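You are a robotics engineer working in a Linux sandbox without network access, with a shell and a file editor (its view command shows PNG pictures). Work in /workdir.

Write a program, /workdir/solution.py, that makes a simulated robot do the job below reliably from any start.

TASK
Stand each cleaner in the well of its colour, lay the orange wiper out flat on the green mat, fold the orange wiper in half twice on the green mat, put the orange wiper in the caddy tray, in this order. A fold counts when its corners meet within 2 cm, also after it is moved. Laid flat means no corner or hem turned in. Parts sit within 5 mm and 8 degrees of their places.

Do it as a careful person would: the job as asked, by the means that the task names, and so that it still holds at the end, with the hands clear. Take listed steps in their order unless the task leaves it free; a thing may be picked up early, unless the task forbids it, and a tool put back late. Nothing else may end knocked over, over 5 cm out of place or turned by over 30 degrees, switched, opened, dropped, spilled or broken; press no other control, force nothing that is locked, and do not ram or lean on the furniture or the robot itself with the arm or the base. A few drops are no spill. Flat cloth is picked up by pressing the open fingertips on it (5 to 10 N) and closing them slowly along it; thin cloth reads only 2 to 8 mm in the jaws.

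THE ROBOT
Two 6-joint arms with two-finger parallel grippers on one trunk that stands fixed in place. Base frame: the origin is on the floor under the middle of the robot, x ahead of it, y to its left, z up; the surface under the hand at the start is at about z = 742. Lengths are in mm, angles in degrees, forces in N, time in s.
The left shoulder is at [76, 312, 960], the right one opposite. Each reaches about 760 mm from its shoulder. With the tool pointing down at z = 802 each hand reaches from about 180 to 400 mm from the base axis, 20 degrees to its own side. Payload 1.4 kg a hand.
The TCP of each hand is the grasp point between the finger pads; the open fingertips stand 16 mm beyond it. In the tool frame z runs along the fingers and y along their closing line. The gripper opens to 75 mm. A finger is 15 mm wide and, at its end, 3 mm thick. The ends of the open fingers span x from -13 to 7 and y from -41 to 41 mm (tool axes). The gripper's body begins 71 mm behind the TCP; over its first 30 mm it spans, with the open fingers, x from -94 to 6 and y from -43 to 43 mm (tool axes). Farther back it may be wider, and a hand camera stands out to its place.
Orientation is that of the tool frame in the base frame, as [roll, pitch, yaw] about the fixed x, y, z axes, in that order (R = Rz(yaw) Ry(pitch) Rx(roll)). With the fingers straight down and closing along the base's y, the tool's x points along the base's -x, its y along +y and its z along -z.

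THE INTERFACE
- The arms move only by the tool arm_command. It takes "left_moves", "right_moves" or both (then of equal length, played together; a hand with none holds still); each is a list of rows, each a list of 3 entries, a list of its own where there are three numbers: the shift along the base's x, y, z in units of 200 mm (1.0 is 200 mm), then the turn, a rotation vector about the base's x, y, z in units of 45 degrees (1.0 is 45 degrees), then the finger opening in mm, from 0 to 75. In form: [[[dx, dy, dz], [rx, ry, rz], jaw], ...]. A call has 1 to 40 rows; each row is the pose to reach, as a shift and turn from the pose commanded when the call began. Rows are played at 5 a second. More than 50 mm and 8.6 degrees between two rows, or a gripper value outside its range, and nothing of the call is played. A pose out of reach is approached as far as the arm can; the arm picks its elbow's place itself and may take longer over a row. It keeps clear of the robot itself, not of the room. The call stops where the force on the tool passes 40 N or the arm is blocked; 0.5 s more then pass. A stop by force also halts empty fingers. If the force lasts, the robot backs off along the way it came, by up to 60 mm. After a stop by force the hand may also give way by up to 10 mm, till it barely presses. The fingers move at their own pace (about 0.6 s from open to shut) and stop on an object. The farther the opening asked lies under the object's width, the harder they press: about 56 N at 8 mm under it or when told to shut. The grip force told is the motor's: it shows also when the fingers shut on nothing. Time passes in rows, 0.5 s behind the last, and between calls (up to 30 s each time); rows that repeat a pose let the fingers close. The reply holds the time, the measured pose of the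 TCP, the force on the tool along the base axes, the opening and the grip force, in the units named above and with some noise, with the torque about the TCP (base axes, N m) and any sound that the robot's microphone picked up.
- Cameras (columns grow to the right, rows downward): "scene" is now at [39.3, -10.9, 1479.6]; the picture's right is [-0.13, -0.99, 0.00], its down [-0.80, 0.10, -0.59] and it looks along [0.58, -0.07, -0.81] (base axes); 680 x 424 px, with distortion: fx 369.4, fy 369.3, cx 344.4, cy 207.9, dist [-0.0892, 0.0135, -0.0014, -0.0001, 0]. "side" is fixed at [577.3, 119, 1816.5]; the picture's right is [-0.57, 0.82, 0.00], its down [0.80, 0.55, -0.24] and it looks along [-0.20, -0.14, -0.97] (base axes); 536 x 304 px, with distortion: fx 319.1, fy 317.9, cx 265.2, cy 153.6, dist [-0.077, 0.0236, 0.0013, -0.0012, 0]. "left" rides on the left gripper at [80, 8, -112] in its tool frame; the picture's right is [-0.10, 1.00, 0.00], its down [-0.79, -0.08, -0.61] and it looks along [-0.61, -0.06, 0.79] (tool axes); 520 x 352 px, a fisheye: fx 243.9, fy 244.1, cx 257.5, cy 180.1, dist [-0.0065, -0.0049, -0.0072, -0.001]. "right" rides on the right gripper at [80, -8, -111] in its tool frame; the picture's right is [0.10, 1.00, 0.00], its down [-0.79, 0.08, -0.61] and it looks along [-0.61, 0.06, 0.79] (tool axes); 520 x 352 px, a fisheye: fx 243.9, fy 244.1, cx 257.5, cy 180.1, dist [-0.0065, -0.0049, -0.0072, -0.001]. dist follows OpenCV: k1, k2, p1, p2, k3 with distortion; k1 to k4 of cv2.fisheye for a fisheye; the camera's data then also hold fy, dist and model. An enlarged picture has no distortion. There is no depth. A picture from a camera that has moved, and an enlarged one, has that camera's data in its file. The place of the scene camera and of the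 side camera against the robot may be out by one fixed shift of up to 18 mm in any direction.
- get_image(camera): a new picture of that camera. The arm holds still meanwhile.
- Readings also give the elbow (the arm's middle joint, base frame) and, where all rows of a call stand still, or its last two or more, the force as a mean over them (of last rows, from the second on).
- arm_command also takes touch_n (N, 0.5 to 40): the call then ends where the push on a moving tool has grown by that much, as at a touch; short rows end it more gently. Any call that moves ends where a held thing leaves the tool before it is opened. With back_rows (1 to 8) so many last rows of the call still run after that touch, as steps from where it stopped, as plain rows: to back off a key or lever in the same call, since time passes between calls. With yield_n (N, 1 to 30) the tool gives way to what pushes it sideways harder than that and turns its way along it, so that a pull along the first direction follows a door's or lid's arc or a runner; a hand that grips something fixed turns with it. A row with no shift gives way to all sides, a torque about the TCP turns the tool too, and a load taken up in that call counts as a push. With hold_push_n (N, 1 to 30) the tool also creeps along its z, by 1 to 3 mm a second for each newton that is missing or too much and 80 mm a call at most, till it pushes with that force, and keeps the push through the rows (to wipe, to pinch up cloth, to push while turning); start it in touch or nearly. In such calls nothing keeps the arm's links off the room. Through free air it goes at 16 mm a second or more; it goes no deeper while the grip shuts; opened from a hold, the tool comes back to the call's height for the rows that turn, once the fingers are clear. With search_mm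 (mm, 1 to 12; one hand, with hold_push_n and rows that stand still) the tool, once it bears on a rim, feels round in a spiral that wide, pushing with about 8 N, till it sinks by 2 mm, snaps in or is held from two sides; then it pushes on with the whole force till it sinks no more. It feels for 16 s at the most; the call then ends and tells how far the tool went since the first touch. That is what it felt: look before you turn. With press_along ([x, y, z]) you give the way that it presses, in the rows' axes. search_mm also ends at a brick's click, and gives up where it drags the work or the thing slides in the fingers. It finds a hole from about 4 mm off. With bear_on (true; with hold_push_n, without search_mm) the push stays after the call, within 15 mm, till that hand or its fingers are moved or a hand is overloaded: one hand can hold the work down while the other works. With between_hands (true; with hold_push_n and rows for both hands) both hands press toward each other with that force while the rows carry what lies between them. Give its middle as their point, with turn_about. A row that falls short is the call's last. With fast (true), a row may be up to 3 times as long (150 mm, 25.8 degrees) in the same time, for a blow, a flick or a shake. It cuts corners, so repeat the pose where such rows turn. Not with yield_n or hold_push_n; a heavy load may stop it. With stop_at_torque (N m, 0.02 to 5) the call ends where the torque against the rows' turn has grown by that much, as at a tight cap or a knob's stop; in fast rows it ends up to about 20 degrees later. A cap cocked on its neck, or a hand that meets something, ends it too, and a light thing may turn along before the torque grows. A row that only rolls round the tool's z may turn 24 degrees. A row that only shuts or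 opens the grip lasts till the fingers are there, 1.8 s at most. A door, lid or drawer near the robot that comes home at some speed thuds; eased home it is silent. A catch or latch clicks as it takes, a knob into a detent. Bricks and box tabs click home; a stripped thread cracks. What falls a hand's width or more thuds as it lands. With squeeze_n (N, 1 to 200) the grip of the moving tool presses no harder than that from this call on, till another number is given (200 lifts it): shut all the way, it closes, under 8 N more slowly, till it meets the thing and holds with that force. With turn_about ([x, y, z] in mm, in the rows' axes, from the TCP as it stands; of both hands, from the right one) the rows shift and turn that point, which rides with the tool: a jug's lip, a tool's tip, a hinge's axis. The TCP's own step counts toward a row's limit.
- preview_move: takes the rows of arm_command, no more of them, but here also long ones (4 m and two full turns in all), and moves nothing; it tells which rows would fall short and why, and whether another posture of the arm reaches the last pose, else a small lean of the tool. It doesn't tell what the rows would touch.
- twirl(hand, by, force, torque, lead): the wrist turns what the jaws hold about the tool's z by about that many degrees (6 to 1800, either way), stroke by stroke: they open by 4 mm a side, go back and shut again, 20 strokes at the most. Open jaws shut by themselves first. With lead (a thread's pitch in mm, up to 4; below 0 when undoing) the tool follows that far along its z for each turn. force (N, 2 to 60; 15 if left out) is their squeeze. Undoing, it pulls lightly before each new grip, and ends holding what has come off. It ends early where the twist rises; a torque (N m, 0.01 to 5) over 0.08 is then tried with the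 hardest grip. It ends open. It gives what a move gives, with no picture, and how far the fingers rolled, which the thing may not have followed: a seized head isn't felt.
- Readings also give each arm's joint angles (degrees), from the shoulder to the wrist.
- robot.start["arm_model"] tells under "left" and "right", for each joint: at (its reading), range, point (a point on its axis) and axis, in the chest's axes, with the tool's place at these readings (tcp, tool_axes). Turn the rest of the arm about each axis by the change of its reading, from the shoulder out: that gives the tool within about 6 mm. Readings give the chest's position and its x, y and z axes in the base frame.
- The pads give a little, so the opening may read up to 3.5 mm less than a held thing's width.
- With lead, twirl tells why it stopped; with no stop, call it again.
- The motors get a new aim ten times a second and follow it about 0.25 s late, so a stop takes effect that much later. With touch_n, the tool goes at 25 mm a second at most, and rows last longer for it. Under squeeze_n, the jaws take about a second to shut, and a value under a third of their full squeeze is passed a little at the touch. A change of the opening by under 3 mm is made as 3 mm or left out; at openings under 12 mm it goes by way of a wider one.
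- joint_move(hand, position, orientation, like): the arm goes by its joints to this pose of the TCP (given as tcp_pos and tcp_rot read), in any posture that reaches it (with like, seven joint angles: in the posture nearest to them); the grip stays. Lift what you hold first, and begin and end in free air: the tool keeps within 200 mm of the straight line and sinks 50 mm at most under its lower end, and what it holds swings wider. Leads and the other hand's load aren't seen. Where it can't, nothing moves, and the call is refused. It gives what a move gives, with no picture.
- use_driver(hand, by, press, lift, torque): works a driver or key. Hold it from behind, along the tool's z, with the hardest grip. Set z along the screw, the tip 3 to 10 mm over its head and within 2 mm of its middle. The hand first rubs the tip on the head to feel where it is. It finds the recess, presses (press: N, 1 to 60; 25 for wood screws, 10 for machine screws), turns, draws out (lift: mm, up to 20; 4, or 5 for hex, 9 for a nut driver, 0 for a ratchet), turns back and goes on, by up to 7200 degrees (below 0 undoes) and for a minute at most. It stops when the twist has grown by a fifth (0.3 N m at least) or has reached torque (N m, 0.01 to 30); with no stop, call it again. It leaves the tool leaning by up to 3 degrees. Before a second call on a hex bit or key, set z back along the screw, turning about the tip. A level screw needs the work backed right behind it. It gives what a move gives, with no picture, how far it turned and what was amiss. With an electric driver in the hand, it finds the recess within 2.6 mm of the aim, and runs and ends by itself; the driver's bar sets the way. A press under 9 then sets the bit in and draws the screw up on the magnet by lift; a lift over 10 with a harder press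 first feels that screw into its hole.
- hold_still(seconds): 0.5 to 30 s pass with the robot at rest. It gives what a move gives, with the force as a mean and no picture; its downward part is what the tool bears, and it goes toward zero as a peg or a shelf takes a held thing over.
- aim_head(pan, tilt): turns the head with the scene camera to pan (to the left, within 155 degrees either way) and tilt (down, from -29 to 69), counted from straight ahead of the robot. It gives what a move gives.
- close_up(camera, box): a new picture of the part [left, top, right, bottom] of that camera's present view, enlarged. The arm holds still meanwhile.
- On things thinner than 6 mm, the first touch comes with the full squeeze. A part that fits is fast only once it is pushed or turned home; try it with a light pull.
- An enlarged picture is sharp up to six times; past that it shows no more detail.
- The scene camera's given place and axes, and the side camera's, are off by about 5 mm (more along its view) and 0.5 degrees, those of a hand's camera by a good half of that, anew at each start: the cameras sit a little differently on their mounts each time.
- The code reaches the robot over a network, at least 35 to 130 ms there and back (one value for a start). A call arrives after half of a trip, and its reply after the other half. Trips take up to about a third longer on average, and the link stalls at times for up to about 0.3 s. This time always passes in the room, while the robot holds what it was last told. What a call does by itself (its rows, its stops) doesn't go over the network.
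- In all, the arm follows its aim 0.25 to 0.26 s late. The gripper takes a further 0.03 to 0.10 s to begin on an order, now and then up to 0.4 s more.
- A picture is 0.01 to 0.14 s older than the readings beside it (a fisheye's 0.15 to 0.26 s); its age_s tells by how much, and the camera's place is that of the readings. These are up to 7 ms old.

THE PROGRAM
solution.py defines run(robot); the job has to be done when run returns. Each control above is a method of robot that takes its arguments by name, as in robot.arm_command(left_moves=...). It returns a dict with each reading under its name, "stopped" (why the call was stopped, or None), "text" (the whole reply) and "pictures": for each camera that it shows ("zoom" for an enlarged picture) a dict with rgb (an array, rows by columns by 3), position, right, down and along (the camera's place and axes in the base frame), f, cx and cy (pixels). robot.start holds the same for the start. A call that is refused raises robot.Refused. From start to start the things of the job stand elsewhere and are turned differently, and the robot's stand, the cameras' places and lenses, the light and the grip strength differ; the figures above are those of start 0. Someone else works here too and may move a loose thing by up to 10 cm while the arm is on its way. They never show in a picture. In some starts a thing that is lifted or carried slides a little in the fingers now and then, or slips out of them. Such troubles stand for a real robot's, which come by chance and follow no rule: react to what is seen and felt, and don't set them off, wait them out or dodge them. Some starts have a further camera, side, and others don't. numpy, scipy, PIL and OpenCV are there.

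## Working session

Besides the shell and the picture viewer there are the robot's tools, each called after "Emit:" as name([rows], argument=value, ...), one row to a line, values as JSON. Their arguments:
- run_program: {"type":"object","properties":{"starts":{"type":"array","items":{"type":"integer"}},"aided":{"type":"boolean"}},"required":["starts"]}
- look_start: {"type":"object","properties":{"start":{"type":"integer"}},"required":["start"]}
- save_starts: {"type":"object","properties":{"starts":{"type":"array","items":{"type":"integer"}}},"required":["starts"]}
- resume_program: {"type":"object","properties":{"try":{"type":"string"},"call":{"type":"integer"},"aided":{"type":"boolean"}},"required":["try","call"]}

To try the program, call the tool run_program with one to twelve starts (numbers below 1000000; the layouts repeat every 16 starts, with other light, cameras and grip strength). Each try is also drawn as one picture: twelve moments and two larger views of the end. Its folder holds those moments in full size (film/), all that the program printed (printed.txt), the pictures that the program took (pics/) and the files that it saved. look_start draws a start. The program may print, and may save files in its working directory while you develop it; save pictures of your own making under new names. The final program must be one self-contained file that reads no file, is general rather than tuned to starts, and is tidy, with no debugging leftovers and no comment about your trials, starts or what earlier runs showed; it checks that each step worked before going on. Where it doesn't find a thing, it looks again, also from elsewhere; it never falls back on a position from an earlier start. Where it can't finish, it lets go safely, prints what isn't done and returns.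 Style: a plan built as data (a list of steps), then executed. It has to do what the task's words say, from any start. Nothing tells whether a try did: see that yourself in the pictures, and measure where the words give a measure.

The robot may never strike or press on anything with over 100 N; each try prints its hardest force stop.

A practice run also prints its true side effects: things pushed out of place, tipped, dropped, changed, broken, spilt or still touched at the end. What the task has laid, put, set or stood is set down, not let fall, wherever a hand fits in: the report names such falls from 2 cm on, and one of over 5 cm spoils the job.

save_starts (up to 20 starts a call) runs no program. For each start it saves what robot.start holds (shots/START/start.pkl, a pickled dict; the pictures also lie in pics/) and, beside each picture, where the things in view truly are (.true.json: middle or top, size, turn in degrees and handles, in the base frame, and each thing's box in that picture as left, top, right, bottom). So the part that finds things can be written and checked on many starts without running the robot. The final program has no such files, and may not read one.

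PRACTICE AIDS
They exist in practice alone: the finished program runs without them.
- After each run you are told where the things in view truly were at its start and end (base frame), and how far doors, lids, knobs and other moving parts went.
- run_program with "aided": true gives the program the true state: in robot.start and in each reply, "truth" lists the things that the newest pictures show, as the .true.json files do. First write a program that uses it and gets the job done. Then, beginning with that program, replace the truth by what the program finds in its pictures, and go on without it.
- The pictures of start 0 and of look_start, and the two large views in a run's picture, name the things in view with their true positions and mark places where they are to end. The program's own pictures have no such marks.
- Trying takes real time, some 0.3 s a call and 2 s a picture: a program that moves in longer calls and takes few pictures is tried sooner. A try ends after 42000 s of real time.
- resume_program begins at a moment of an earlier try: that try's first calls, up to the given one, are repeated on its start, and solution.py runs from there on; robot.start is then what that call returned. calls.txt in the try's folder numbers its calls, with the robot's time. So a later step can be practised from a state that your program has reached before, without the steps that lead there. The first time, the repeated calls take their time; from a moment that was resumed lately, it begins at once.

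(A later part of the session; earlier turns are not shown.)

```bash
cd /workdir; cat src/00*.py 2>/dev/null; cat src/10_geometry.py src/20_rig.py
```

```text
"""Stand four cleaners in their wells, then spread, fold and stow a wiper.

Lengths are in mm and angles in degrees. Places are given in a frame that is
the robot's base frame as the scene camera sees it, levelled on the green mat.
"""
import contextlib
import functools
import itertools
from collections import namedtuple

import cv2
import numpy as np
from scipy import ndimage, optimize
from scipy.spatial import KDTree
from scipy.spatial.transform import Rotation

HANDS = ("left", "right")
OTHER = {"left": "right", "right": "left"}
SIDE = {"left": 1.0, "right": -1.0}
UP = np.array([0.0, 0.0, 1.0])

MAT_Z, MAT_SIZE = 742.0, 381.0
TABLE_Z = 740.0
WIPER_SIZE = 296.0
FINGERTIP = np.array([0.0, 0.0, 14.0])

Pose = namedtuple("Pose", "pos rot")


class Trouble(Exception):
    """A step did not work out."""


# ---------------------------------------------------------------- geometry

def vec(*parts):
    return np.hstack(parts).astype(float)


def length(v):
    return np.linalg.norm(v, axis=-1)


def unit(v):
    return v / np.maximum(length(v), 1e-9)[..., None]


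def heading(v):
    return np.degrees(np.arctan2(v[..., 1], v[..., 0]))


def toward(angle):
    angle = np.radians(angle)
    return np.stack([np.cos(angle), np.sin(angle)], axis=-1)


def leftward(v):
    return np.stack([-v[..., 1], v[..., 0]], axis=-1)


def wrap(angle, period=360.0):
    return (angle + period / 2) % period - period / 2


def at_height(xy, z):
    xy = np.asarray(xy, float)[..., :2]
    return np.concatenate([xy, np.broadcast_to(z, xy.shape[:-1])[..., None]], axis=-1)


def turn(rotvec):
    shape = np.shape(rotvec)[:-1] + (3, 3)
    return Rotation.from_rotvec(np.reshape(rotvec, (-1, 3)), degrees=True).as_matrix().reshape(shape)


def turn_between(start, end):
    return Rotation.from_matrix(end @ start.T).as_rotvec(degrees=True)


def tool(azimuth, lean):
    """Tool axes with a level closing line and the fingers leaning toward azimuth."""
    angles = np.stack(np.broadcast_arrays(azimuth, np.negative(lean)), axis=-1)
    return Rotation.from_euler("ZY", angles, degrees=True).as_matrix() * [-1.0, 1.0, -1.0]


def azimuth_of(pose):
    return heading(-leftward(pose.rot[:2, 1]))


def tip_pose(point, rot):
    """The pose that puts the fingertips at a point."""
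    return Pose(point - rot @ FINGERTIP, rot)


def tip_of(pose):
    return pose.pos + pose.rot @ FINGERTIP


def stacked(poses):
    return Pose(*map(np.array, zip(*poses)))


def shifted(pose, shift):
    return Pose(pose.pos + shift, pose.rot)


def between(start, end, share):
    return Pose(start.pos + share * (end.pos - start.pos),
                turn(share * turn_between(start.rot, end.rot)) @ start.rot)


# --------------------------------------------------------- arm and gripper

class Arm:
    """The joints of one arm, and how far the hand truly lies from its readings."""

    LIMITS = np.array([[-110.0, -60, 26, -88, -70, -118], [110, 118, 170, 88, 70, 118]])
    WRIST, MOTOR = vec(44.0, 0.0, 166.3), 42.0  # from the wrist to the TCP; the radius of the wrist's motor
    SAG = vec(0, 0.065, 0.1, 0.25, 0.7, 0)  # degrees for each N m that a joint bears
    # The errors are: six joint zeros, shift and tilt of the base, turn and shift of the camera.
    USUAL_ERRORS = vec(0, -0.6, 0.3, np.zeros(6), 0.1, -0.7, np.zeros(6))
    ERROR_SPREAD = vec(0.5, 0.5, 0.5, 1.3, 1.5, 3, 5, 5, 5, 0.2, 0.3, 0.3, 0.3, 0.3, 2.8, 2.8, 2.8)

    def __init__(self, hand):
        self.base = vec(60, 300 * SIDE[hand], 960)
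        self.errors = self.USUAL_ERRORS

    def bearing(self, point):
        return heading(point[..., :2] - self.base[:2])

    def angles(self, pose):
        """Joint angles, from the base to the wrist, for one pose or an array of them."""
        upper_arm, forearm = 264.0, np.hypot(245.0, 60.0)
        wrist = pose.pos - pose.rot @ self.WRIST - self.base
        swing = heading(wrist)
        hand = turn(-np.multiply.outer(swing, UP)) @ pose.rot * [-1, 1, -1]
        pitch = np.arctan2(hand[..., 0, 2], hand[..., 2, 2])
        out = length(wrist[..., :2]) - 20.0 + 74.0 * np.sin(pitch)
        rise = wrist[..., 2] + 74.0 * np.cos(pitch)
        bend = np.arccos(np.clip((out ** 2 + rise ** 2 - upper_arm ** 2 - forearm ** 2)
                                 / (2 * upper_arm * forearm), -1, 1))
        shoulder = np.arctan2(out, rise) - np.arctan2(forearm * np.sin(bend), upper_arm + forearm * np.cos(bend))
        elbow = bend + np.arctan2(60.0, 245.0)
        return np.degrees(np.stack([np.radians(swing), shoulder, elbow, pitch + np.pi - shoulder - elbow,
                                    -np.arcsin(np.clip(hand[..., 1, 2], -1, 1)),
                                    np.arctan2(hand[..., 1, 0], hand[..., 1, 1])], axis=-1))

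    def links(self, angles):
        """Axis and place of each joint, and the pose of the tool."""
        axes, places, place, rot = [], [], self.base, np.eye(3)
        chain = ((2, (20, 0, 0)), (1, (0, 0, 264)), (1, (-60, 0, 245)),
                 (1, (0, 0, -74)), (0, (0, 0, 0)), (2, (-44, 0, -166.3)))
        for angle, (axis, link) in zip(angles - [0, 0, 0, 180, 0, 0], chain):
            axes.append(rot[:, axis])
            places.append(place)
            rot = rot @ turn(angle * np.eye(3)[axis])
            place = place + rot @ link
        return np.array(axes), np.array(places), Pose(place, rot * [-1, 1, -1])

    def slack(self, angles):
        """How far the joints stand from their readings."""
        axes, places, pose = self.links(angles)
        centres = np.vstack([(places[1:4] + places[2:5]) / 2,
                             places[4] + [[0, 0, 30], [15, 0, 90]] @ pose.rot.T])
        moments = np.cross(centres - places[:, None], -0.00981 * UP) * vec(1.2, 1.0, 0.4, 0.4, 0.7)[:, None]
        return self.errors[:6] + self.SAG * np.triu(np.einsum("jmk,jk->jm", moments, axes), -1).sum(axis=1)

    def true(self, read):
        angles, tilt = self.angles(read), turn(vec(self.errors[9:11], 0))
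        pose = self.links(angles + self.slack(angles))[2]
        return Pose(self.base + self.errors[6:9] + tilt @ (pose.pos - self.base), tilt @ pose.rot)

    def true_angles(self, pose):
        tilt = turn(vec(self.errors[9:11], 0))
        return self.angles(Pose(self.base + (pose.pos - self.base - self.errors[6:9]) @ tilt, tilt.T @ pose.rot))

    def told(self, pose):
        """What the arm has to read for the hand to be truly at this pose."""
        angles = self.true_angles(pose)
        return self.links(angles - self.slack(angles))[2]

    def room(self, pose):
        """Degrees left to the nearest joint limit; below 0 if out of reach."""
        angles = self.true_angles(pose) - self.errors[:6]
        return np.minimum(angles - self.LIMITS[0], self.LIMITS[1] - angles).min(axis=-1)

    def motor(self, pose):
        """The middle of the motor that stands out from the wrist, for one pose or an array of them."""
        wrist = pose.pos - pose.rot @ self.WRIST
        return wrist + 70 * unit(np.cross(pose.rot[..., 2], at_height(leftward(wrist[..., :2] - self.base[:2]), 0)))

    def limbs(self, pose):
        """The upper arm, the forearm and the wrist, as obstacles to the other hand."""
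        joints, motor = self.links(self.true_angles(pose))[1], self.motor(pose)
        return [Link(joints[1], joints[2], 60.0), Link(joints[2], joints[3], 55.0),
                Link(joints[3], motor, self.MOTOR), Link(joints[4], motor, self.MOTOR)]

    def clearance(self, pose, points, obstacles):
        """The least distance from points of the tool, and from the wrist's motor, to the obstacles."""
        motor = self.motor(pose)
        return np.min([clearance(pose, points, obstacles)]
                      + [thing.distance(motor) - self.MOTOR for thing in obstacles if not isinstance(thing, Wall)], axis=0)

    def camera(self, read, mount):
        """The true pose of a camera that is said to sit at mount in the tool frame."""
        pose = self.true(read)
        return Pose(pose.pos + pose.rot @ (mount.pos + self.errors[14:]),
                    pose.rot @ turn(self.errors[11:14]) @ mount.rot)

    def swing_to(self, start, end, draw):
        """Poses on the way that turns all joints evenly, with the hand drawn in on the way by draw."""
        first, last = self.angles(start), self.angles(end)
        poses = []
        for share in np.linspace(0, 1, 21)[1:-1]:
            pose = self.links(first + (last - first) * share)[2]
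            poses.append(shifted(pose, vec(-draw * np.sin(np.pi * share) * toward(self.bearing(pose.pos)), 0)))
        return poses + [end]


def gripper_points(opening):
    """Points on the surface of the hand, in the tool frame."""
    points = []
    for z, back, thick in ((15, -8, 3), (5, -13, 4), (-5, -21, 7), (-16, -30, 10), (-28, -41, 15),
                           (-39, -55, 22), (-48, -72, 29), (-55, -95, 31), (-70, -95, 31)):
        for x in np.linspace(back, 7, 2 + int(-back / 14)):
            points += [(x, side * (opening / 2 + out), z)
                       for side in (-1, 1) for out in np.linspace(0, thick, 2 + thick // 16)]
    points += itertools.product(np.linspace(-94, 6, 8), np.linspace(-46, 46, 7), (-64, -88))
    for z in (-105, -125, -145, -170, -200, -240):
        points += [(*(vec(-44, 0) + 32 * toward(angle)), z) for angle in range(0, 360, 30)]
    points += [(x, 0, -118) for x in range(0, 70, 14)]
    points += itertools.product((66, 84, 102), (-22, 0, 22), (-102, -120, -138))
    return np.array(points, float)


class Post(namedtuple("Post", "centre radius top")):
    """An upright cylinder that stands on the table."""

    def distance(self, points):
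        flat = np.sqrt((points[..., 0] - self.centre[0]) ** 2 + (points[..., 1] - self.centre[1]) ** 2)
        return outside(flat - self.radius, points[..., 2] - self.top)


class Block(namedtuple("Block", "centre yaw half bottom top")):
    """An upright box."""

    def distance(self, points):
        (cos, sin), x, y = toward(self.yaw), points[..., 0] - self.centre[0], points[..., 1] - self.centre[1]
        flat = outside(abs(x * cos + y * sin) - self.half[0], abs(y * cos - x * sin) - self.half[1])
        return outside(flat, np.maximum(points[..., 2] - self.top, self.bottom - points[..., 2]))


class Wall(namedtuple("Wall", "point normal")):
    """An upright plane; the free side is the one that the normal points to."""

    def distance(self, points):
        return (points[..., :2] - self.point) @ self.normal


class Link(namedtuple("Link", "start end radius")):
    """A rod with round ends."""

    def distance(self, points):
        along = self.end - self.start
        share = np.clip((points - self.start) @ along / (along @ along), 0, 1)
        return length(points - self.start - share[..., None] * along) - self.radius


class Cloud(KDTree):
    """A thing that is known by points on its surface."""

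    def distance(self, points):
        return self.query(points, distance_upper_bound=90)[0].clip(max=90) - 8


def walls_between(tips):
    """For each hand, a wall half way to the other hand's fingertips, if that hand is at work too."""
    return {hand: [Wall((tip + tips[OTHER[hand]])[:2] / 2, unit((tip - tips[OTHER[hand]])[:2]))]
            if len(tips) > 1 else [] for hand, tip in tips.items()}


def outside(a, b):
    return np.sqrt(np.maximum(a, 0) ** 2 + np.maximum(b, 0) ** 2) + np.minimum(np.maximum(a, b), 0)


def placed(pose, points):
    """Where points of the tool are, for one pose or an array of them."""
    return points @ np.swapaxes(pose.rot, -1, -2) + pose.pos[..., None, :]


def clearance(pose, points, obstacles):
    """The least distance from points of the tool to the obstacles, for one pose or an array of them."""
    cloud = placed(pose, points)
    return np.min([thing.distance(cloud).min(axis=-1) for thing in obstacles], axis=0)


ROBOT_BODY = {"shelf": Block(vec(0, 0), 0.0, (170.0, 410.0), 805.0, 865.0),
              "left shoulder": Post(vec(60, 300), 76.0, 1030.0), "right shoulder": Post(vec(60, -300), 76.0, 1030.0)}
TABLE = Block(vec(0, 0), 0.0, (2000.0, 2000.0), 0.0, MAT_Z)


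# ------------------------------------------------------- cameras and motion

class Picture:
    """A picture together with the place and lens of its camera."""

    def __init__(self, data):
        self.rgb = data["rgb"]
        self.pos = np.array(data["position"], float)
        axes = np.array([data["right"], data["down"], data["along"]], float).T
        self.rot = Rotation.from_matrix(axes).as_matrix()
        self.lens = np.array([[data["f"], 0, data["cx"]], [0, data.get("fy", data["f"]), data["cy"]], [0, 0, 1.0]])
        self.dist = np.array(data["dist"], float) if "dist" in data else np.zeros(5)
        self.fisheye = data.get("model") == "fisheye"
        self.size = vec(self.rgb.shape[1], self.rgb.shape[0])

    def pixels(self, points):
        x, y, z = np.moveaxis((np.asarray(points, float) - self.pos) @ self.rot, -1, 0)
        if self.fisheye:
            off = np.maximum(np.hypot(x, y), 1e-9)
            angle = np.minimum(np.arctan2(off, z), 1.3)
            scale = angle * np.polyval(vec(self.dist[::-1], 1), angle ** 2) / off
            x, y = x * scale, y * scale
        else:
            k1, k2, p1, p2, k3 = self.dist
            x, y = x / np.maximum(z, 1e-3), y / np.maximum(z, 1e-3)
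            r2 = x * x + y * y
            scale = np.polyval([k3, k2, k1, 1], np.minimum(r2, 2.5))
            x, y = (x * scale + 2 * p1 * x * y + p2 * (r2 + 2 * x * x),
                    y * scale + 2 * p2 * x * y + p1 * (r2 + 2 * y * y))
        return np.stack([x, y], axis=-1) * self.lens.diagonal()[:2] + self.lens[:2, 2]

    def rays(self, pixels):
        pixels = np.asarray(pixels, float)
        flat = pixels.reshape(-1, 1, 2)
        if self.fisheye:
            plane = cv2.fisheye.undistortPoints(flat, self.lens, self.dist)
        else:
            plane = cv2.undistortPointsIter(flat, self.lens, self.dist, None, None, (3, 20, 1e-6))
        return unit(at_height(plane.reshape(pixels.shape), 1.0)) @ self.rot.T

    def places(self, pixels, z):
        """Where the rays through these pixels come down to height z."""
        return strike(self.pos, self.rays(pixels), z)

    def inside(self, pixels, margin=0):
        return np.all((pixels >= margin) & (pixels <= self.size - 1 - margin), axis=-1)


def strike(origin, rays, z):
    return origin[:2] + rays[..., :2] * ((z - origin[2]) / np.minimum(rays[..., 2], -1e-3))[..., None]


def sample(image, pixels):
    """Interpolated values of an image at any array of pixel places."""
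    if image.ndim == 3:
        return np.stack([sample(image[..., k], pixels) for k in range(image.shape[2])], axis=-1)
    return ndimage.map_coordinates(image, [pixels[..., 1], pixels[..., 0]], np.float32, order=1, mode="nearest")


class Rig:
    """The robot, with the corrections found for its arms and its scene camera."""

    def __init__(self, robot):
        self.robot = robot
        self.state = dict(robot.start)
        self.arms = {hand: Arm(hand) for hand in HANDS}
        self.jaw = {hand: min(75.0, self.width(hand)) for hand in HANDS}
        self.scene_error = Pose(np.zeros(3), np.eye(3))
        self.lenses = dict(robot.start["pictures"])
        self.mounts = {hand: self.mount(hand, Picture(self.lenses[hand])) for hand in HANDS}

    def call(self, control, **arguments):
        try:
            reply = getattr(self.robot, control)(**arguments)
        except self.robot.Refused as refusal:
            raise Trouble(f"{control} was refused: {refusal}") from None
        self.state.update(reply)
        return reply

    def reading(self, hand):
        return Pose(vec(self.state[hand + "_tcp_pos"]),
                    Rotation.from_euler("xyz", self.state[hand + "_tcp_rot"], degrees=True).as_matrix())

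    def pose(self, hand):
        return self.arms[hand].true(self.reading(hand))

    def tip(self, hand):
        return tip_of(self.pose(hand))

    def width(self, hand):
        return self.state[hand + "_width"]

    def mount(self, hand, picture):
        read = self.reading(hand)
        return Pose((picture.pos - read.pos) @ read.rot, read.rot.T @ picture.rot)

    def placed(self, camera, data):
        picture = Picture(data)
        if camera == "scene":
            picture.pos, picture.rot = picture.pos + self.scene_error.pos, self.scene_error.rot @ picture.rot
        else:
            picture.pos, picture.rot = self.arms[camera].camera(self.reading(camera), self.mount(camera, picture))
        return picture

    def look(self, camera):
        self.lenses[camera] = self.call("get_image", camera=camera)["pictures"][camera]
        return self.placed(camera, self.lenses[camera])

    def view(self, camera):
        """The geometry of a camera's whole view as it is now, without a new picture."""
        picture = self.placed(camera, self.lenses[camera])
        if camera != "scene":
            picture.pos, picture.rot = self.arms[camera].camera(self.reading(camera), self.mounts[camera])
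        return picture

    def look_at(self, camera, points):
        """An enlarged picture that takes in these points."""
        view = self.view(camera)
        pixels = np.clip(view.pixels(points).reshape(-1, 2), 0, view.size)
        middle = (pixels.min(axis=0) + pixels.max(axis=0)) / 2
        half = np.minimum(np.maximum(np.ptp(pixels, axis=0) / 2 + 2, view.size / 12), view.size / 2)
        middle = np.clip(middle, half, view.size - half)
        box = [int(edge) for edge in vec(middle - half, middle + half)]
        return self.placed(camera, self.call("close_up", camera=camera, box=box)["pictures"]["zoom"])

    def wait(self, seconds):
        self.call("hold_still", seconds=seconds)

    def play(self, tracks, jaws=None, **options):
        """Play one reading a row for each hand in tracks; tell why the motion stopped, if it did."""
        count = len(next(iter(tracks.values())))
        openings = {hand: np.broadcast_to((jaws or {}).get(hand, self.jaw[hand]), count) for hand in tracks}
        origins, done = {hand: self.reading(hand) for hand in tracks}, 0
        while done < count:
            rows = {hand: np.array([[(pose.pos - origins[hand].pos) / 200, turn_between(origins[hand].rot, pose.rot) / 45]
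                                    for pose in track[done:done + 40]]) for hand, track in tracks.items()}
            # A call holds 40 rows at most, and its turn is kept well under half a circle.
            take = min(np.argmax(np.append(length(part[:, 1]) > 2.2, True)) for part in rows.values())
            stopped = self.call("arm_command", **options, **{
                hand + "_moves": [row.tolist() + [float(jaw)] for row, jaw in zip(part[:take], openings[hand][done:])]
                for hand, part in rows.items()})["stopped"]
            done += take
            origins = {hand: track[done - 1] for hand, track in tracks.items()}
            self.jaw.update({hand: float(openings[hand][done - 1]) for hand in tracks})
            if stopped:
                return stopped
            for hand, goal in origins.items():
                if "hold_push_n" not in options and length(self.reading(hand).pos - goal.pos) > 38:
                    return f"the {hand} hand fell short"
        return None

    def try_move(self, routes, step=44.0, jaws=None, **options):
        """Lead the hands through their waypoints together, at up to step mm a row; tell why they stopped early."""
        routes = {hand: [self.reading(hand)] + [self.arms[hand].told(pose) for pose in
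                                                (route if isinstance(route, list) else [route])]
                  for hand, route in routes.items()}
        legs = np.max([[max(length(b.pos - a.pos) / step, length(turn_between(a.rot, b.rot)) / 7.4, 1e-3)
                        for a, b in zip(route, route[1:])] for route in routes.values()], axis=0)
        ends = np.cumsum(vec(0, legs))
        pace = np.ones(int(np.ceil(ends[-1])) + (1 if ends[-1] > 2 else 0))
        pace[[0, -1]] = 0.5 if ends[-1] > 2 else 1.0
        marks = np.interp(np.cumsum(pace) / pace.sum() * ends[-1], ends, np.arange(len(ends)))
        leg = np.minimum(marks.astype(int), len(legs) - 1)
        tracks = {hand: [between(route[k], route[k + 1], mark - k) for k, mark in zip(leg, marks)]
                  for hand, route in routes.items()}
        return self.play(tracks, jaws, **options)

    def move(self, routes, step=44.0, jaws=None, **options):
        stopped = self.try_move(routes, step, jaws, **options)
        if stopped:
            raise Trouble(f"a move ended early: {stopped}")

    def nudge(self, hand, pose):
        """Make a short move and let the hand come to rest."""
        start, goal = self.reading(hand), self.arms[hand].told(pose)
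        count = 1 + int(max(length(goal.pos - start.pos) / 8, length(turn_between(start.rot, goal.rot)) / 4))
        stopped = self.play({hand: [between(start, goal, (k + 1) / count) for k in range(count)] + [goal]})
        if stopped:
            raise Trouble(f"a move ended early: {stopped}")

    def settle(self, poses, within=1.5):
        """Correct the hands till they rest at these poses."""
        for _ in range(4):
            if max(length(tip_of(pose) - self.tip(hand)) for hand, pose in poses.items()) < within:
                return
            self.move(poses, step=15)

    def stand(self, jaws, **options):
        """Play rows that stand still; jaws holds each hand's openings, one a row."""
        return self.play({hand: [self.reading(hand)] * len(row) for hand, row in jaws.items()}, jaws, **options)
```

```bash
cd /workdir; cat src/30_vision.py src/40_bench.py
```

```text
# ------------------------------------------------------------------- seeing

# Hue from, hue to, least saturation and least brightness.
COLOURS = {"mat": (80, 185, 0.12, 0.14), "orange": (15, 36, 0.5, 0.14), "red": (-15, 15, 0.6, 0.14),
           "blue": (195, 235, 0.45, 0.14), "green": (105, 160, 0.48, 0.14), "yellow": (35.5, 58, 0.52, 0.26)}


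def hsv(rgb):
    shape = rgb.shape
    return cv2.cvtColor(np.float32(rgb).reshape(-1, 1, 3) / 255, cv2.COLOR_RGB2HSV).reshape(shape)


def coloured(rgb, colour):
    low, high, saturation, brightness = COLOURS[colour]
    hue, sat, value = np.moveaxis(hsv(rgb), -1, 0)
    return (abs(wrap(hue - (low + high) / 2)) < (high - low) / 2) & (sat > saturation) & (value > brightness)


def mask_of(picture, colour):
    smooth = cv2.GaussianBlur(np.float32(picture.rgb), (0, 0), 0.8)
    return ndimage.binary_opening(coloured(smooth, colour))


def largest(mask):
    labels, count = ndimage.label(mask)
    return labels == 1 + np.argmax(np.bincount(labels.ravel(), minlength=count + 2)[1:])


def outline(mask):
    contours = cv2.findContours(np.uint8(mask), cv2.RETR_EXTERNAL, cv2.CHAIN_APPROX_NONE)[0]
    return max(contours, key=len)[:, 0].astype(float) if contours else np.zeros((0, 2))


def mat_border(picture):
    """Pixels on the line between the mat and the bare table."""
    border = outline(largest(mask_of(picture, "mat")))
    if len(border) < 100:
        return border[:0]
    normal = leftward(unit(np.roll(border, -3, axis=0) - np.roll(border, 3, axis=0)))
    across = border[:, None] + normal[:, None] * np.arange(-4, 4.1, 0.25)[:, None]
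    rgb = sample(picture.rgb, across)
    grey = rgb.mean(axis=-1)
    dark, light = grey[:, :4].mean(axis=1), grey[:, -4:].mean(axis=1)
    good = (light > dark + 35) & (rgb[:, -1, 2] > 0.72 * light) & picture.inside(border, 5)
    share = np.clip((grey - dark[:, None]) / np.maximum(light - dark, 1)[:, None], 0, 1)
    return (border + normal * (4.125 - 0.25 * share.sum(axis=1))[:, None])[good]


def mat_misfit(origin, rays, centre, yaw):
    """By what angle, in mrad, each ray misses the border of the mat."""
    place = strike(origin, rays, MAT_Z)
    offset, axis = place - centre, toward(yaw)
    miss = np.maximum(abs(offset @ axis), abs(offset @ leftward(axis))) - MAT_SIZE / 2
    return 1000 * miss / length(at_height(place, MAT_Z) - origin)


def robust_fit(misses, start, scales, prior=lambda x: (), weight=1.0):
    """Least squares in which misses beyond each of the scales in turn count less and less."""
    def residuals(x, scale):
        miss = misses(x)
        return vec(weight * scale * np.sign(miss) * np.sqrt(np.log1p((miss / scale) ** 2)), prior(x))

    for scale in scales:
        start = optimize.least_squares(residuals, start, args=(scale,), x_scale="jac", max_nfev=40).x
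    return start


def finger_end(brightness, near):
    """The pixel place of the topmost point of the dark finger that ends near this pixel."""
    grid = near + np.stack(np.meshgrid(np.arange(-22, 22.1, 0.25), np.arange(-20, 32.1, 0.25)), axis=-1)
    patch = sample(brightness, grid)
    dark = np.percentile(patch, 6)
    finger = largest(patch < dark + 0.35 * (np.percentile(patch, 55) - dark))
    return grid[finger][:12].mean(axis=0)


# ---------------------------------------------------------------- the bench

class Bench:
    """What is known about the things on the table, and safe ways among them."""

    TILTS = [at_height(tilt * toward(way), 0) for tilt in (0, 5, 10, 15, 21, 28, 35, 42, 50, 58, 66, 75, 85)
             for way in np.arange(0, 360, 20 if tilt else 360)]
    SWIVELS = np.outer((-70, -50, -35, -20, -10, 0, 10, 20, 35, 50, 70), UP)
    BENDS = (turn(TILTS)[:, None] @ turn(SWIVELS)).reshape(-1, 3, 3)
    BEND_COST = np.hypot(length(TILTS)[:, None], 1.3 * length(SWIVELS)).ravel()

    # Other people's things, from the middle of the mat: how far ahead and to the left, half the size, and the top.
    NEIGHBOURS = {"test box": (315, 890, (150, 400), 850), "contactor": (315, 960, (170, 400), 925),
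                  "test chart": (350, 890, (110, 400), 1400), "shirts": (14, -800, (135, 405), 825)}

    def __init__(self, rig):
        self.rig = rig
        self.mat, self.mat_yaw, self.tray = None, 0.0, None
        self.things = dict(ROBOT_BODY)

    def on_mat(self, ahead, left):
        axis = toward(self.mat_yaw)
        return self.mat + np.multiply.outer(ahead, axis) + np.multiply.outer(left, leftward(axis))

    def obstacles(self, but=()):
        return [thing for name, thing in self.things.items() if name not in but]

    def cheapest(self, hand, poses, cost, body, walls=(), gap=12.0):
        """Of an array of poses, the one of least cost that leaves a gap from body to everything, or None."""
        order = np.argsort(cost)[:np.isfinite(cost).sum()]
        for part in np.split(order, np.arange(8, len(order), 64)):
            some = Pose(poses.pos[part], poses.rot[part])
            clear = np.minimum(self.rig.arms[hand].clearance(some, body, [*self.obstacles(), *walls]),
                               clearance(some, body[body[:, 2] < -35], [TABLE]))
            if np.any(clear > gap):
                return Pose(*(field[np.argmax(clear > gap)] for field in some))
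        return None

    def aloft(self, hand, tip, rot, room=9.0, walls=(), opening=20, after=None):
        """A pose with the fingertips at a point, turned from rot, and from the pose before, as little as can be."""
        poses = tip_pose(tip, self.BENDS @ rot)
        cost = self.BEND_COST + 15 * np.maximum(room - self.rig.arms[hand].room(poses), 0)
        if after is not None:
            cost = cost + 0.7 * length(turn_between(after.rot, poses.rot))
        cost[cost > cost.min() + 120] = np.inf
        choice = functools.partial(self.cheapest, hand, poses, cost, gripper_points(opening))
        pose = choice(walls) or choice(walls, gap=4) or choice(gap=4)
        if pose is None:
            raise Trouble(f"the {hand} hand has no room at {np.round(tip)}")
        return pose

    def risk(self, arm, poses, body, but):
        """How little room each of an array of poses leaves to the things on the table."""
        return np.maximum(28 - arm.clearance(poses, body, self.obstacles(but)), 0) ** 2

    def way_up(self, hand, pose, height, body, but):
        """The pose at a height to which a straight way from this pose is the safest, and its risk."""
        arm, rise = self.rig.arms[hand], height - tip_of(pose)[2]
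        if rise <= 0:
            return pose, 0.0
        shifts = at_height([back * toward(arm.bearing(pose.pos) + 180 + swerve) for swerve in (0, -45, 45)
                            for back in (0, 30, 60, 100, 140, 190, 240, -40, -80)], rise)
        ways = Pose(pose.pos + shifts[:, None] * np.linspace(0.125, 1, 8)[:, None], pose.rot)
        reached = arm.room(ways).min(axis=1) > min(arm.room(pose), 5) - 1
        if not reached.any():
            return self.aloft(hand, at_height(tip_of(pose), height), pose.rot, 4), 300.0
        risk = (self.risk(arm, Pose(ways.pos[reached], pose.rot), body, but).sum(axis=1)
                + 0.3 * length(shifts[reached, :2]))
        return shifted(pose, shifts[reached][np.argmin(risk)]), risk.min()

    def route(self, hand, goal, load=(), but=()):
        """Waypoints that lead up, across and down to the goal, clear of everything."""
        arm, now = self.rig.arms[hand], self.rig.pose(hand)
        body = np.vstack([gripper_points(60), *load])
        best = np.inf, None
        for height in range(820, 1011, 20):
            (first, up), (last, down) = (self.way_up(hand, pose, height, body, but) for pose in (now, goal))
            for draw in (0, 35, 70, 115, 170):
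                across = arm.swing_to(first, last, draw)
                way = stacked(across[:-1])
                lacks = np.maximum([30 - clearance(way, body, [TABLE]), 5 * (3 - arm.room(way))], 0) ** 2
                risk = 2 * (self.risk(arm, way, body, but).sum() + lacks.sum()) + up + down + height - 820 + draw / 2
                if risk < best[0]:
                    best = risk, [first] + across + [goal]
                if best[0] <= height - 800 + draw / 2:
                    break
            if best[0] <= height - 800:
                break
        return best[1]

    def travel(self, goals, jaws=None):
        """Bring the hands to their goals, one after the other."""
        rig = self.rig
        for hand, goal in goals.items():
            other, things = rig.pose(OTHER[hand]), self.things
            self.things = {**things, **dict(enumerate(rig.arms[OTHER[hand]].limbs(other))),
                           "other hand": Cloud(placed(other, gripper_points(rig.jaw[OTHER[hand]])))}
            route, self.things = self.route(hand, goal), things
            rig.move({hand: route}, jaws=jaws)

    def park(self, *hands):
        """Raise the hands and draw them aside, out of the scene camera's way."""
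        self.travel({hand: Pose(vec(300, 490 * SIDE[hand], 960), tool(0, 0)) for hand in hands})

    def find_mat(self):
        """Turn the head to the mat, find its place and level the scene camera on it."""
        rig = self.rig
        picture = Picture(rig.lenses["scene"])
        for pan in (None, 0, -35, 35):
            if pan is not None:
                rig.call("aim_head", pan=pan, tilt=58)
                picture = rig.look("scene")
            border = mat_border(picture)
            if len(border) > 100:
                break
        else:
            raise Trouble("the green mat is not to be seen")
        rough = np.median(picture.places(border, MAT_Z), axis=0)
        rig.call("aim_head", pan=float(heading(rough + [100, 100])), tilt=58)
        picture = rig.look("scene")
        rays = picture.rays(mat_border(picture))
        centre, _, yaw = cv2.minAreaRect(np.float32(strike(picture.pos, rays, MAT_Z)))

        def misses(x):
            return mat_misfit(picture.pos + UP * x[3], rays @ turn(vec(x[4:], 0)).T, x[:2], x[2])

        x = robust_fit(misses, vec(centre, wrap(yaw, 90), 0, 0, 0), (20, 1.5), lambda x: vec(x[3] / 30, x[4:] * 3))
        if np.median(abs(misses(x))) > 1.5:
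            raise Trouble("the green mat does not have the outline it should")
        self.mat, self.mat_yaw = x[:2], x[2]
        rig.scene_error = Pose(UP * x[3], turn(vec(x[4:], 0)))
        for name, (ahead, left, half, top) in self.NEIGHBOURS.items():
            self.things[name] = Block(self.on_mat(ahead, left), self.mat_yaw, half, TABLE_Z, top)

    def true_arm(self, hand):
        """Find how far a hand lies from its readings, by its camera's views of the mat and of its own fingers."""
        rig, arm, views, brightness = self.rig, self.rig.arms[hand], [], 0
        for swerve, lean, height in ((55, 25, 930), (35, -5, 990), (5, 32, 935), (-10, 0, 930),
                                     (-35, 25, 990), (-60, 0, 950)):
            azimuth = arm.bearing(self.mat) + swerve * SIDE[hand]
            back = min((height - 640) * np.tan(np.radians(lean + 24)) - 90, 160)
            spot = self.mat - back * toward(azimuth)
            spot[0] = np.clip(spot[0], 270 + lean, 450)
            self.travel({hand: self.aloft(hand, at_height(spot, height), tool(azimuth, lean))}, {hand: 75})
            picture = Picture(rig.call("get_image", camera=hand)["pictures"][hand])
            brightness = np.maximum(brightness, picture.rgb.max(axis=-1))
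            border = mat_border(picture)[::3]
            if len(border) > 40:
                views.append((rig.reading(hand), rig.mount(hand, picture), picture.rays(border) @ picture.rot))
        if len(views) < 3:
            raise Trouble(f"the {hand} hand's camera does not show the mat")
        picture.pos, picture.rot = mount = rig.mount(hand, picture)
        ends = np.array([vec(5, side * (rig.width(hand) / 2 + 2.5), 16) for side in (-1, 1)])
        seen = np.array([finger_end(brightness, near) for near in picture.pixels(ends)])
        KEEP('calib_' + hand, dict(views=views, brightness=brightness, picture=picture.__dict__, ends=ends, seen=seen, mat=self.mat, yaw=self.mat_yaw))

        def misses(x):
            arm.errors = Arm.USUAL_ERRORS + x * Arm.ERROR_SPREAD
            cameras = [(arm.camera(read, mount), rays) for read, mount, rays in views]
            return vec(*[mat_misfit(eye.pos, rays @ eye.rot.T, self.mat, self.mat_yaw) for eye, rays in cameras])

        def prior(x):
            errors = x * Arm.ERROR_SPREAD
            picture.pos, picture.rot = mount.pos + errors[14:], turn(errors[11:14]) @ mount.rot
            return vec(x, (picture.pixels(ends) - seen).ravel() / 0.7)

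        x = robust_fit(misses, np.zeros(len(Arm.ERROR_SPREAD)), (60, 15, 4), prior, weight=1 / 12)
        LOG(hand, len(views), 'errors', x, np.median(abs(misses(x))))
        if np.median(abs(misses(x))) > 4:
            raise Trouble(f"the {hand} hand's pictures do not agree with its readings")
        self.park(hand)
```

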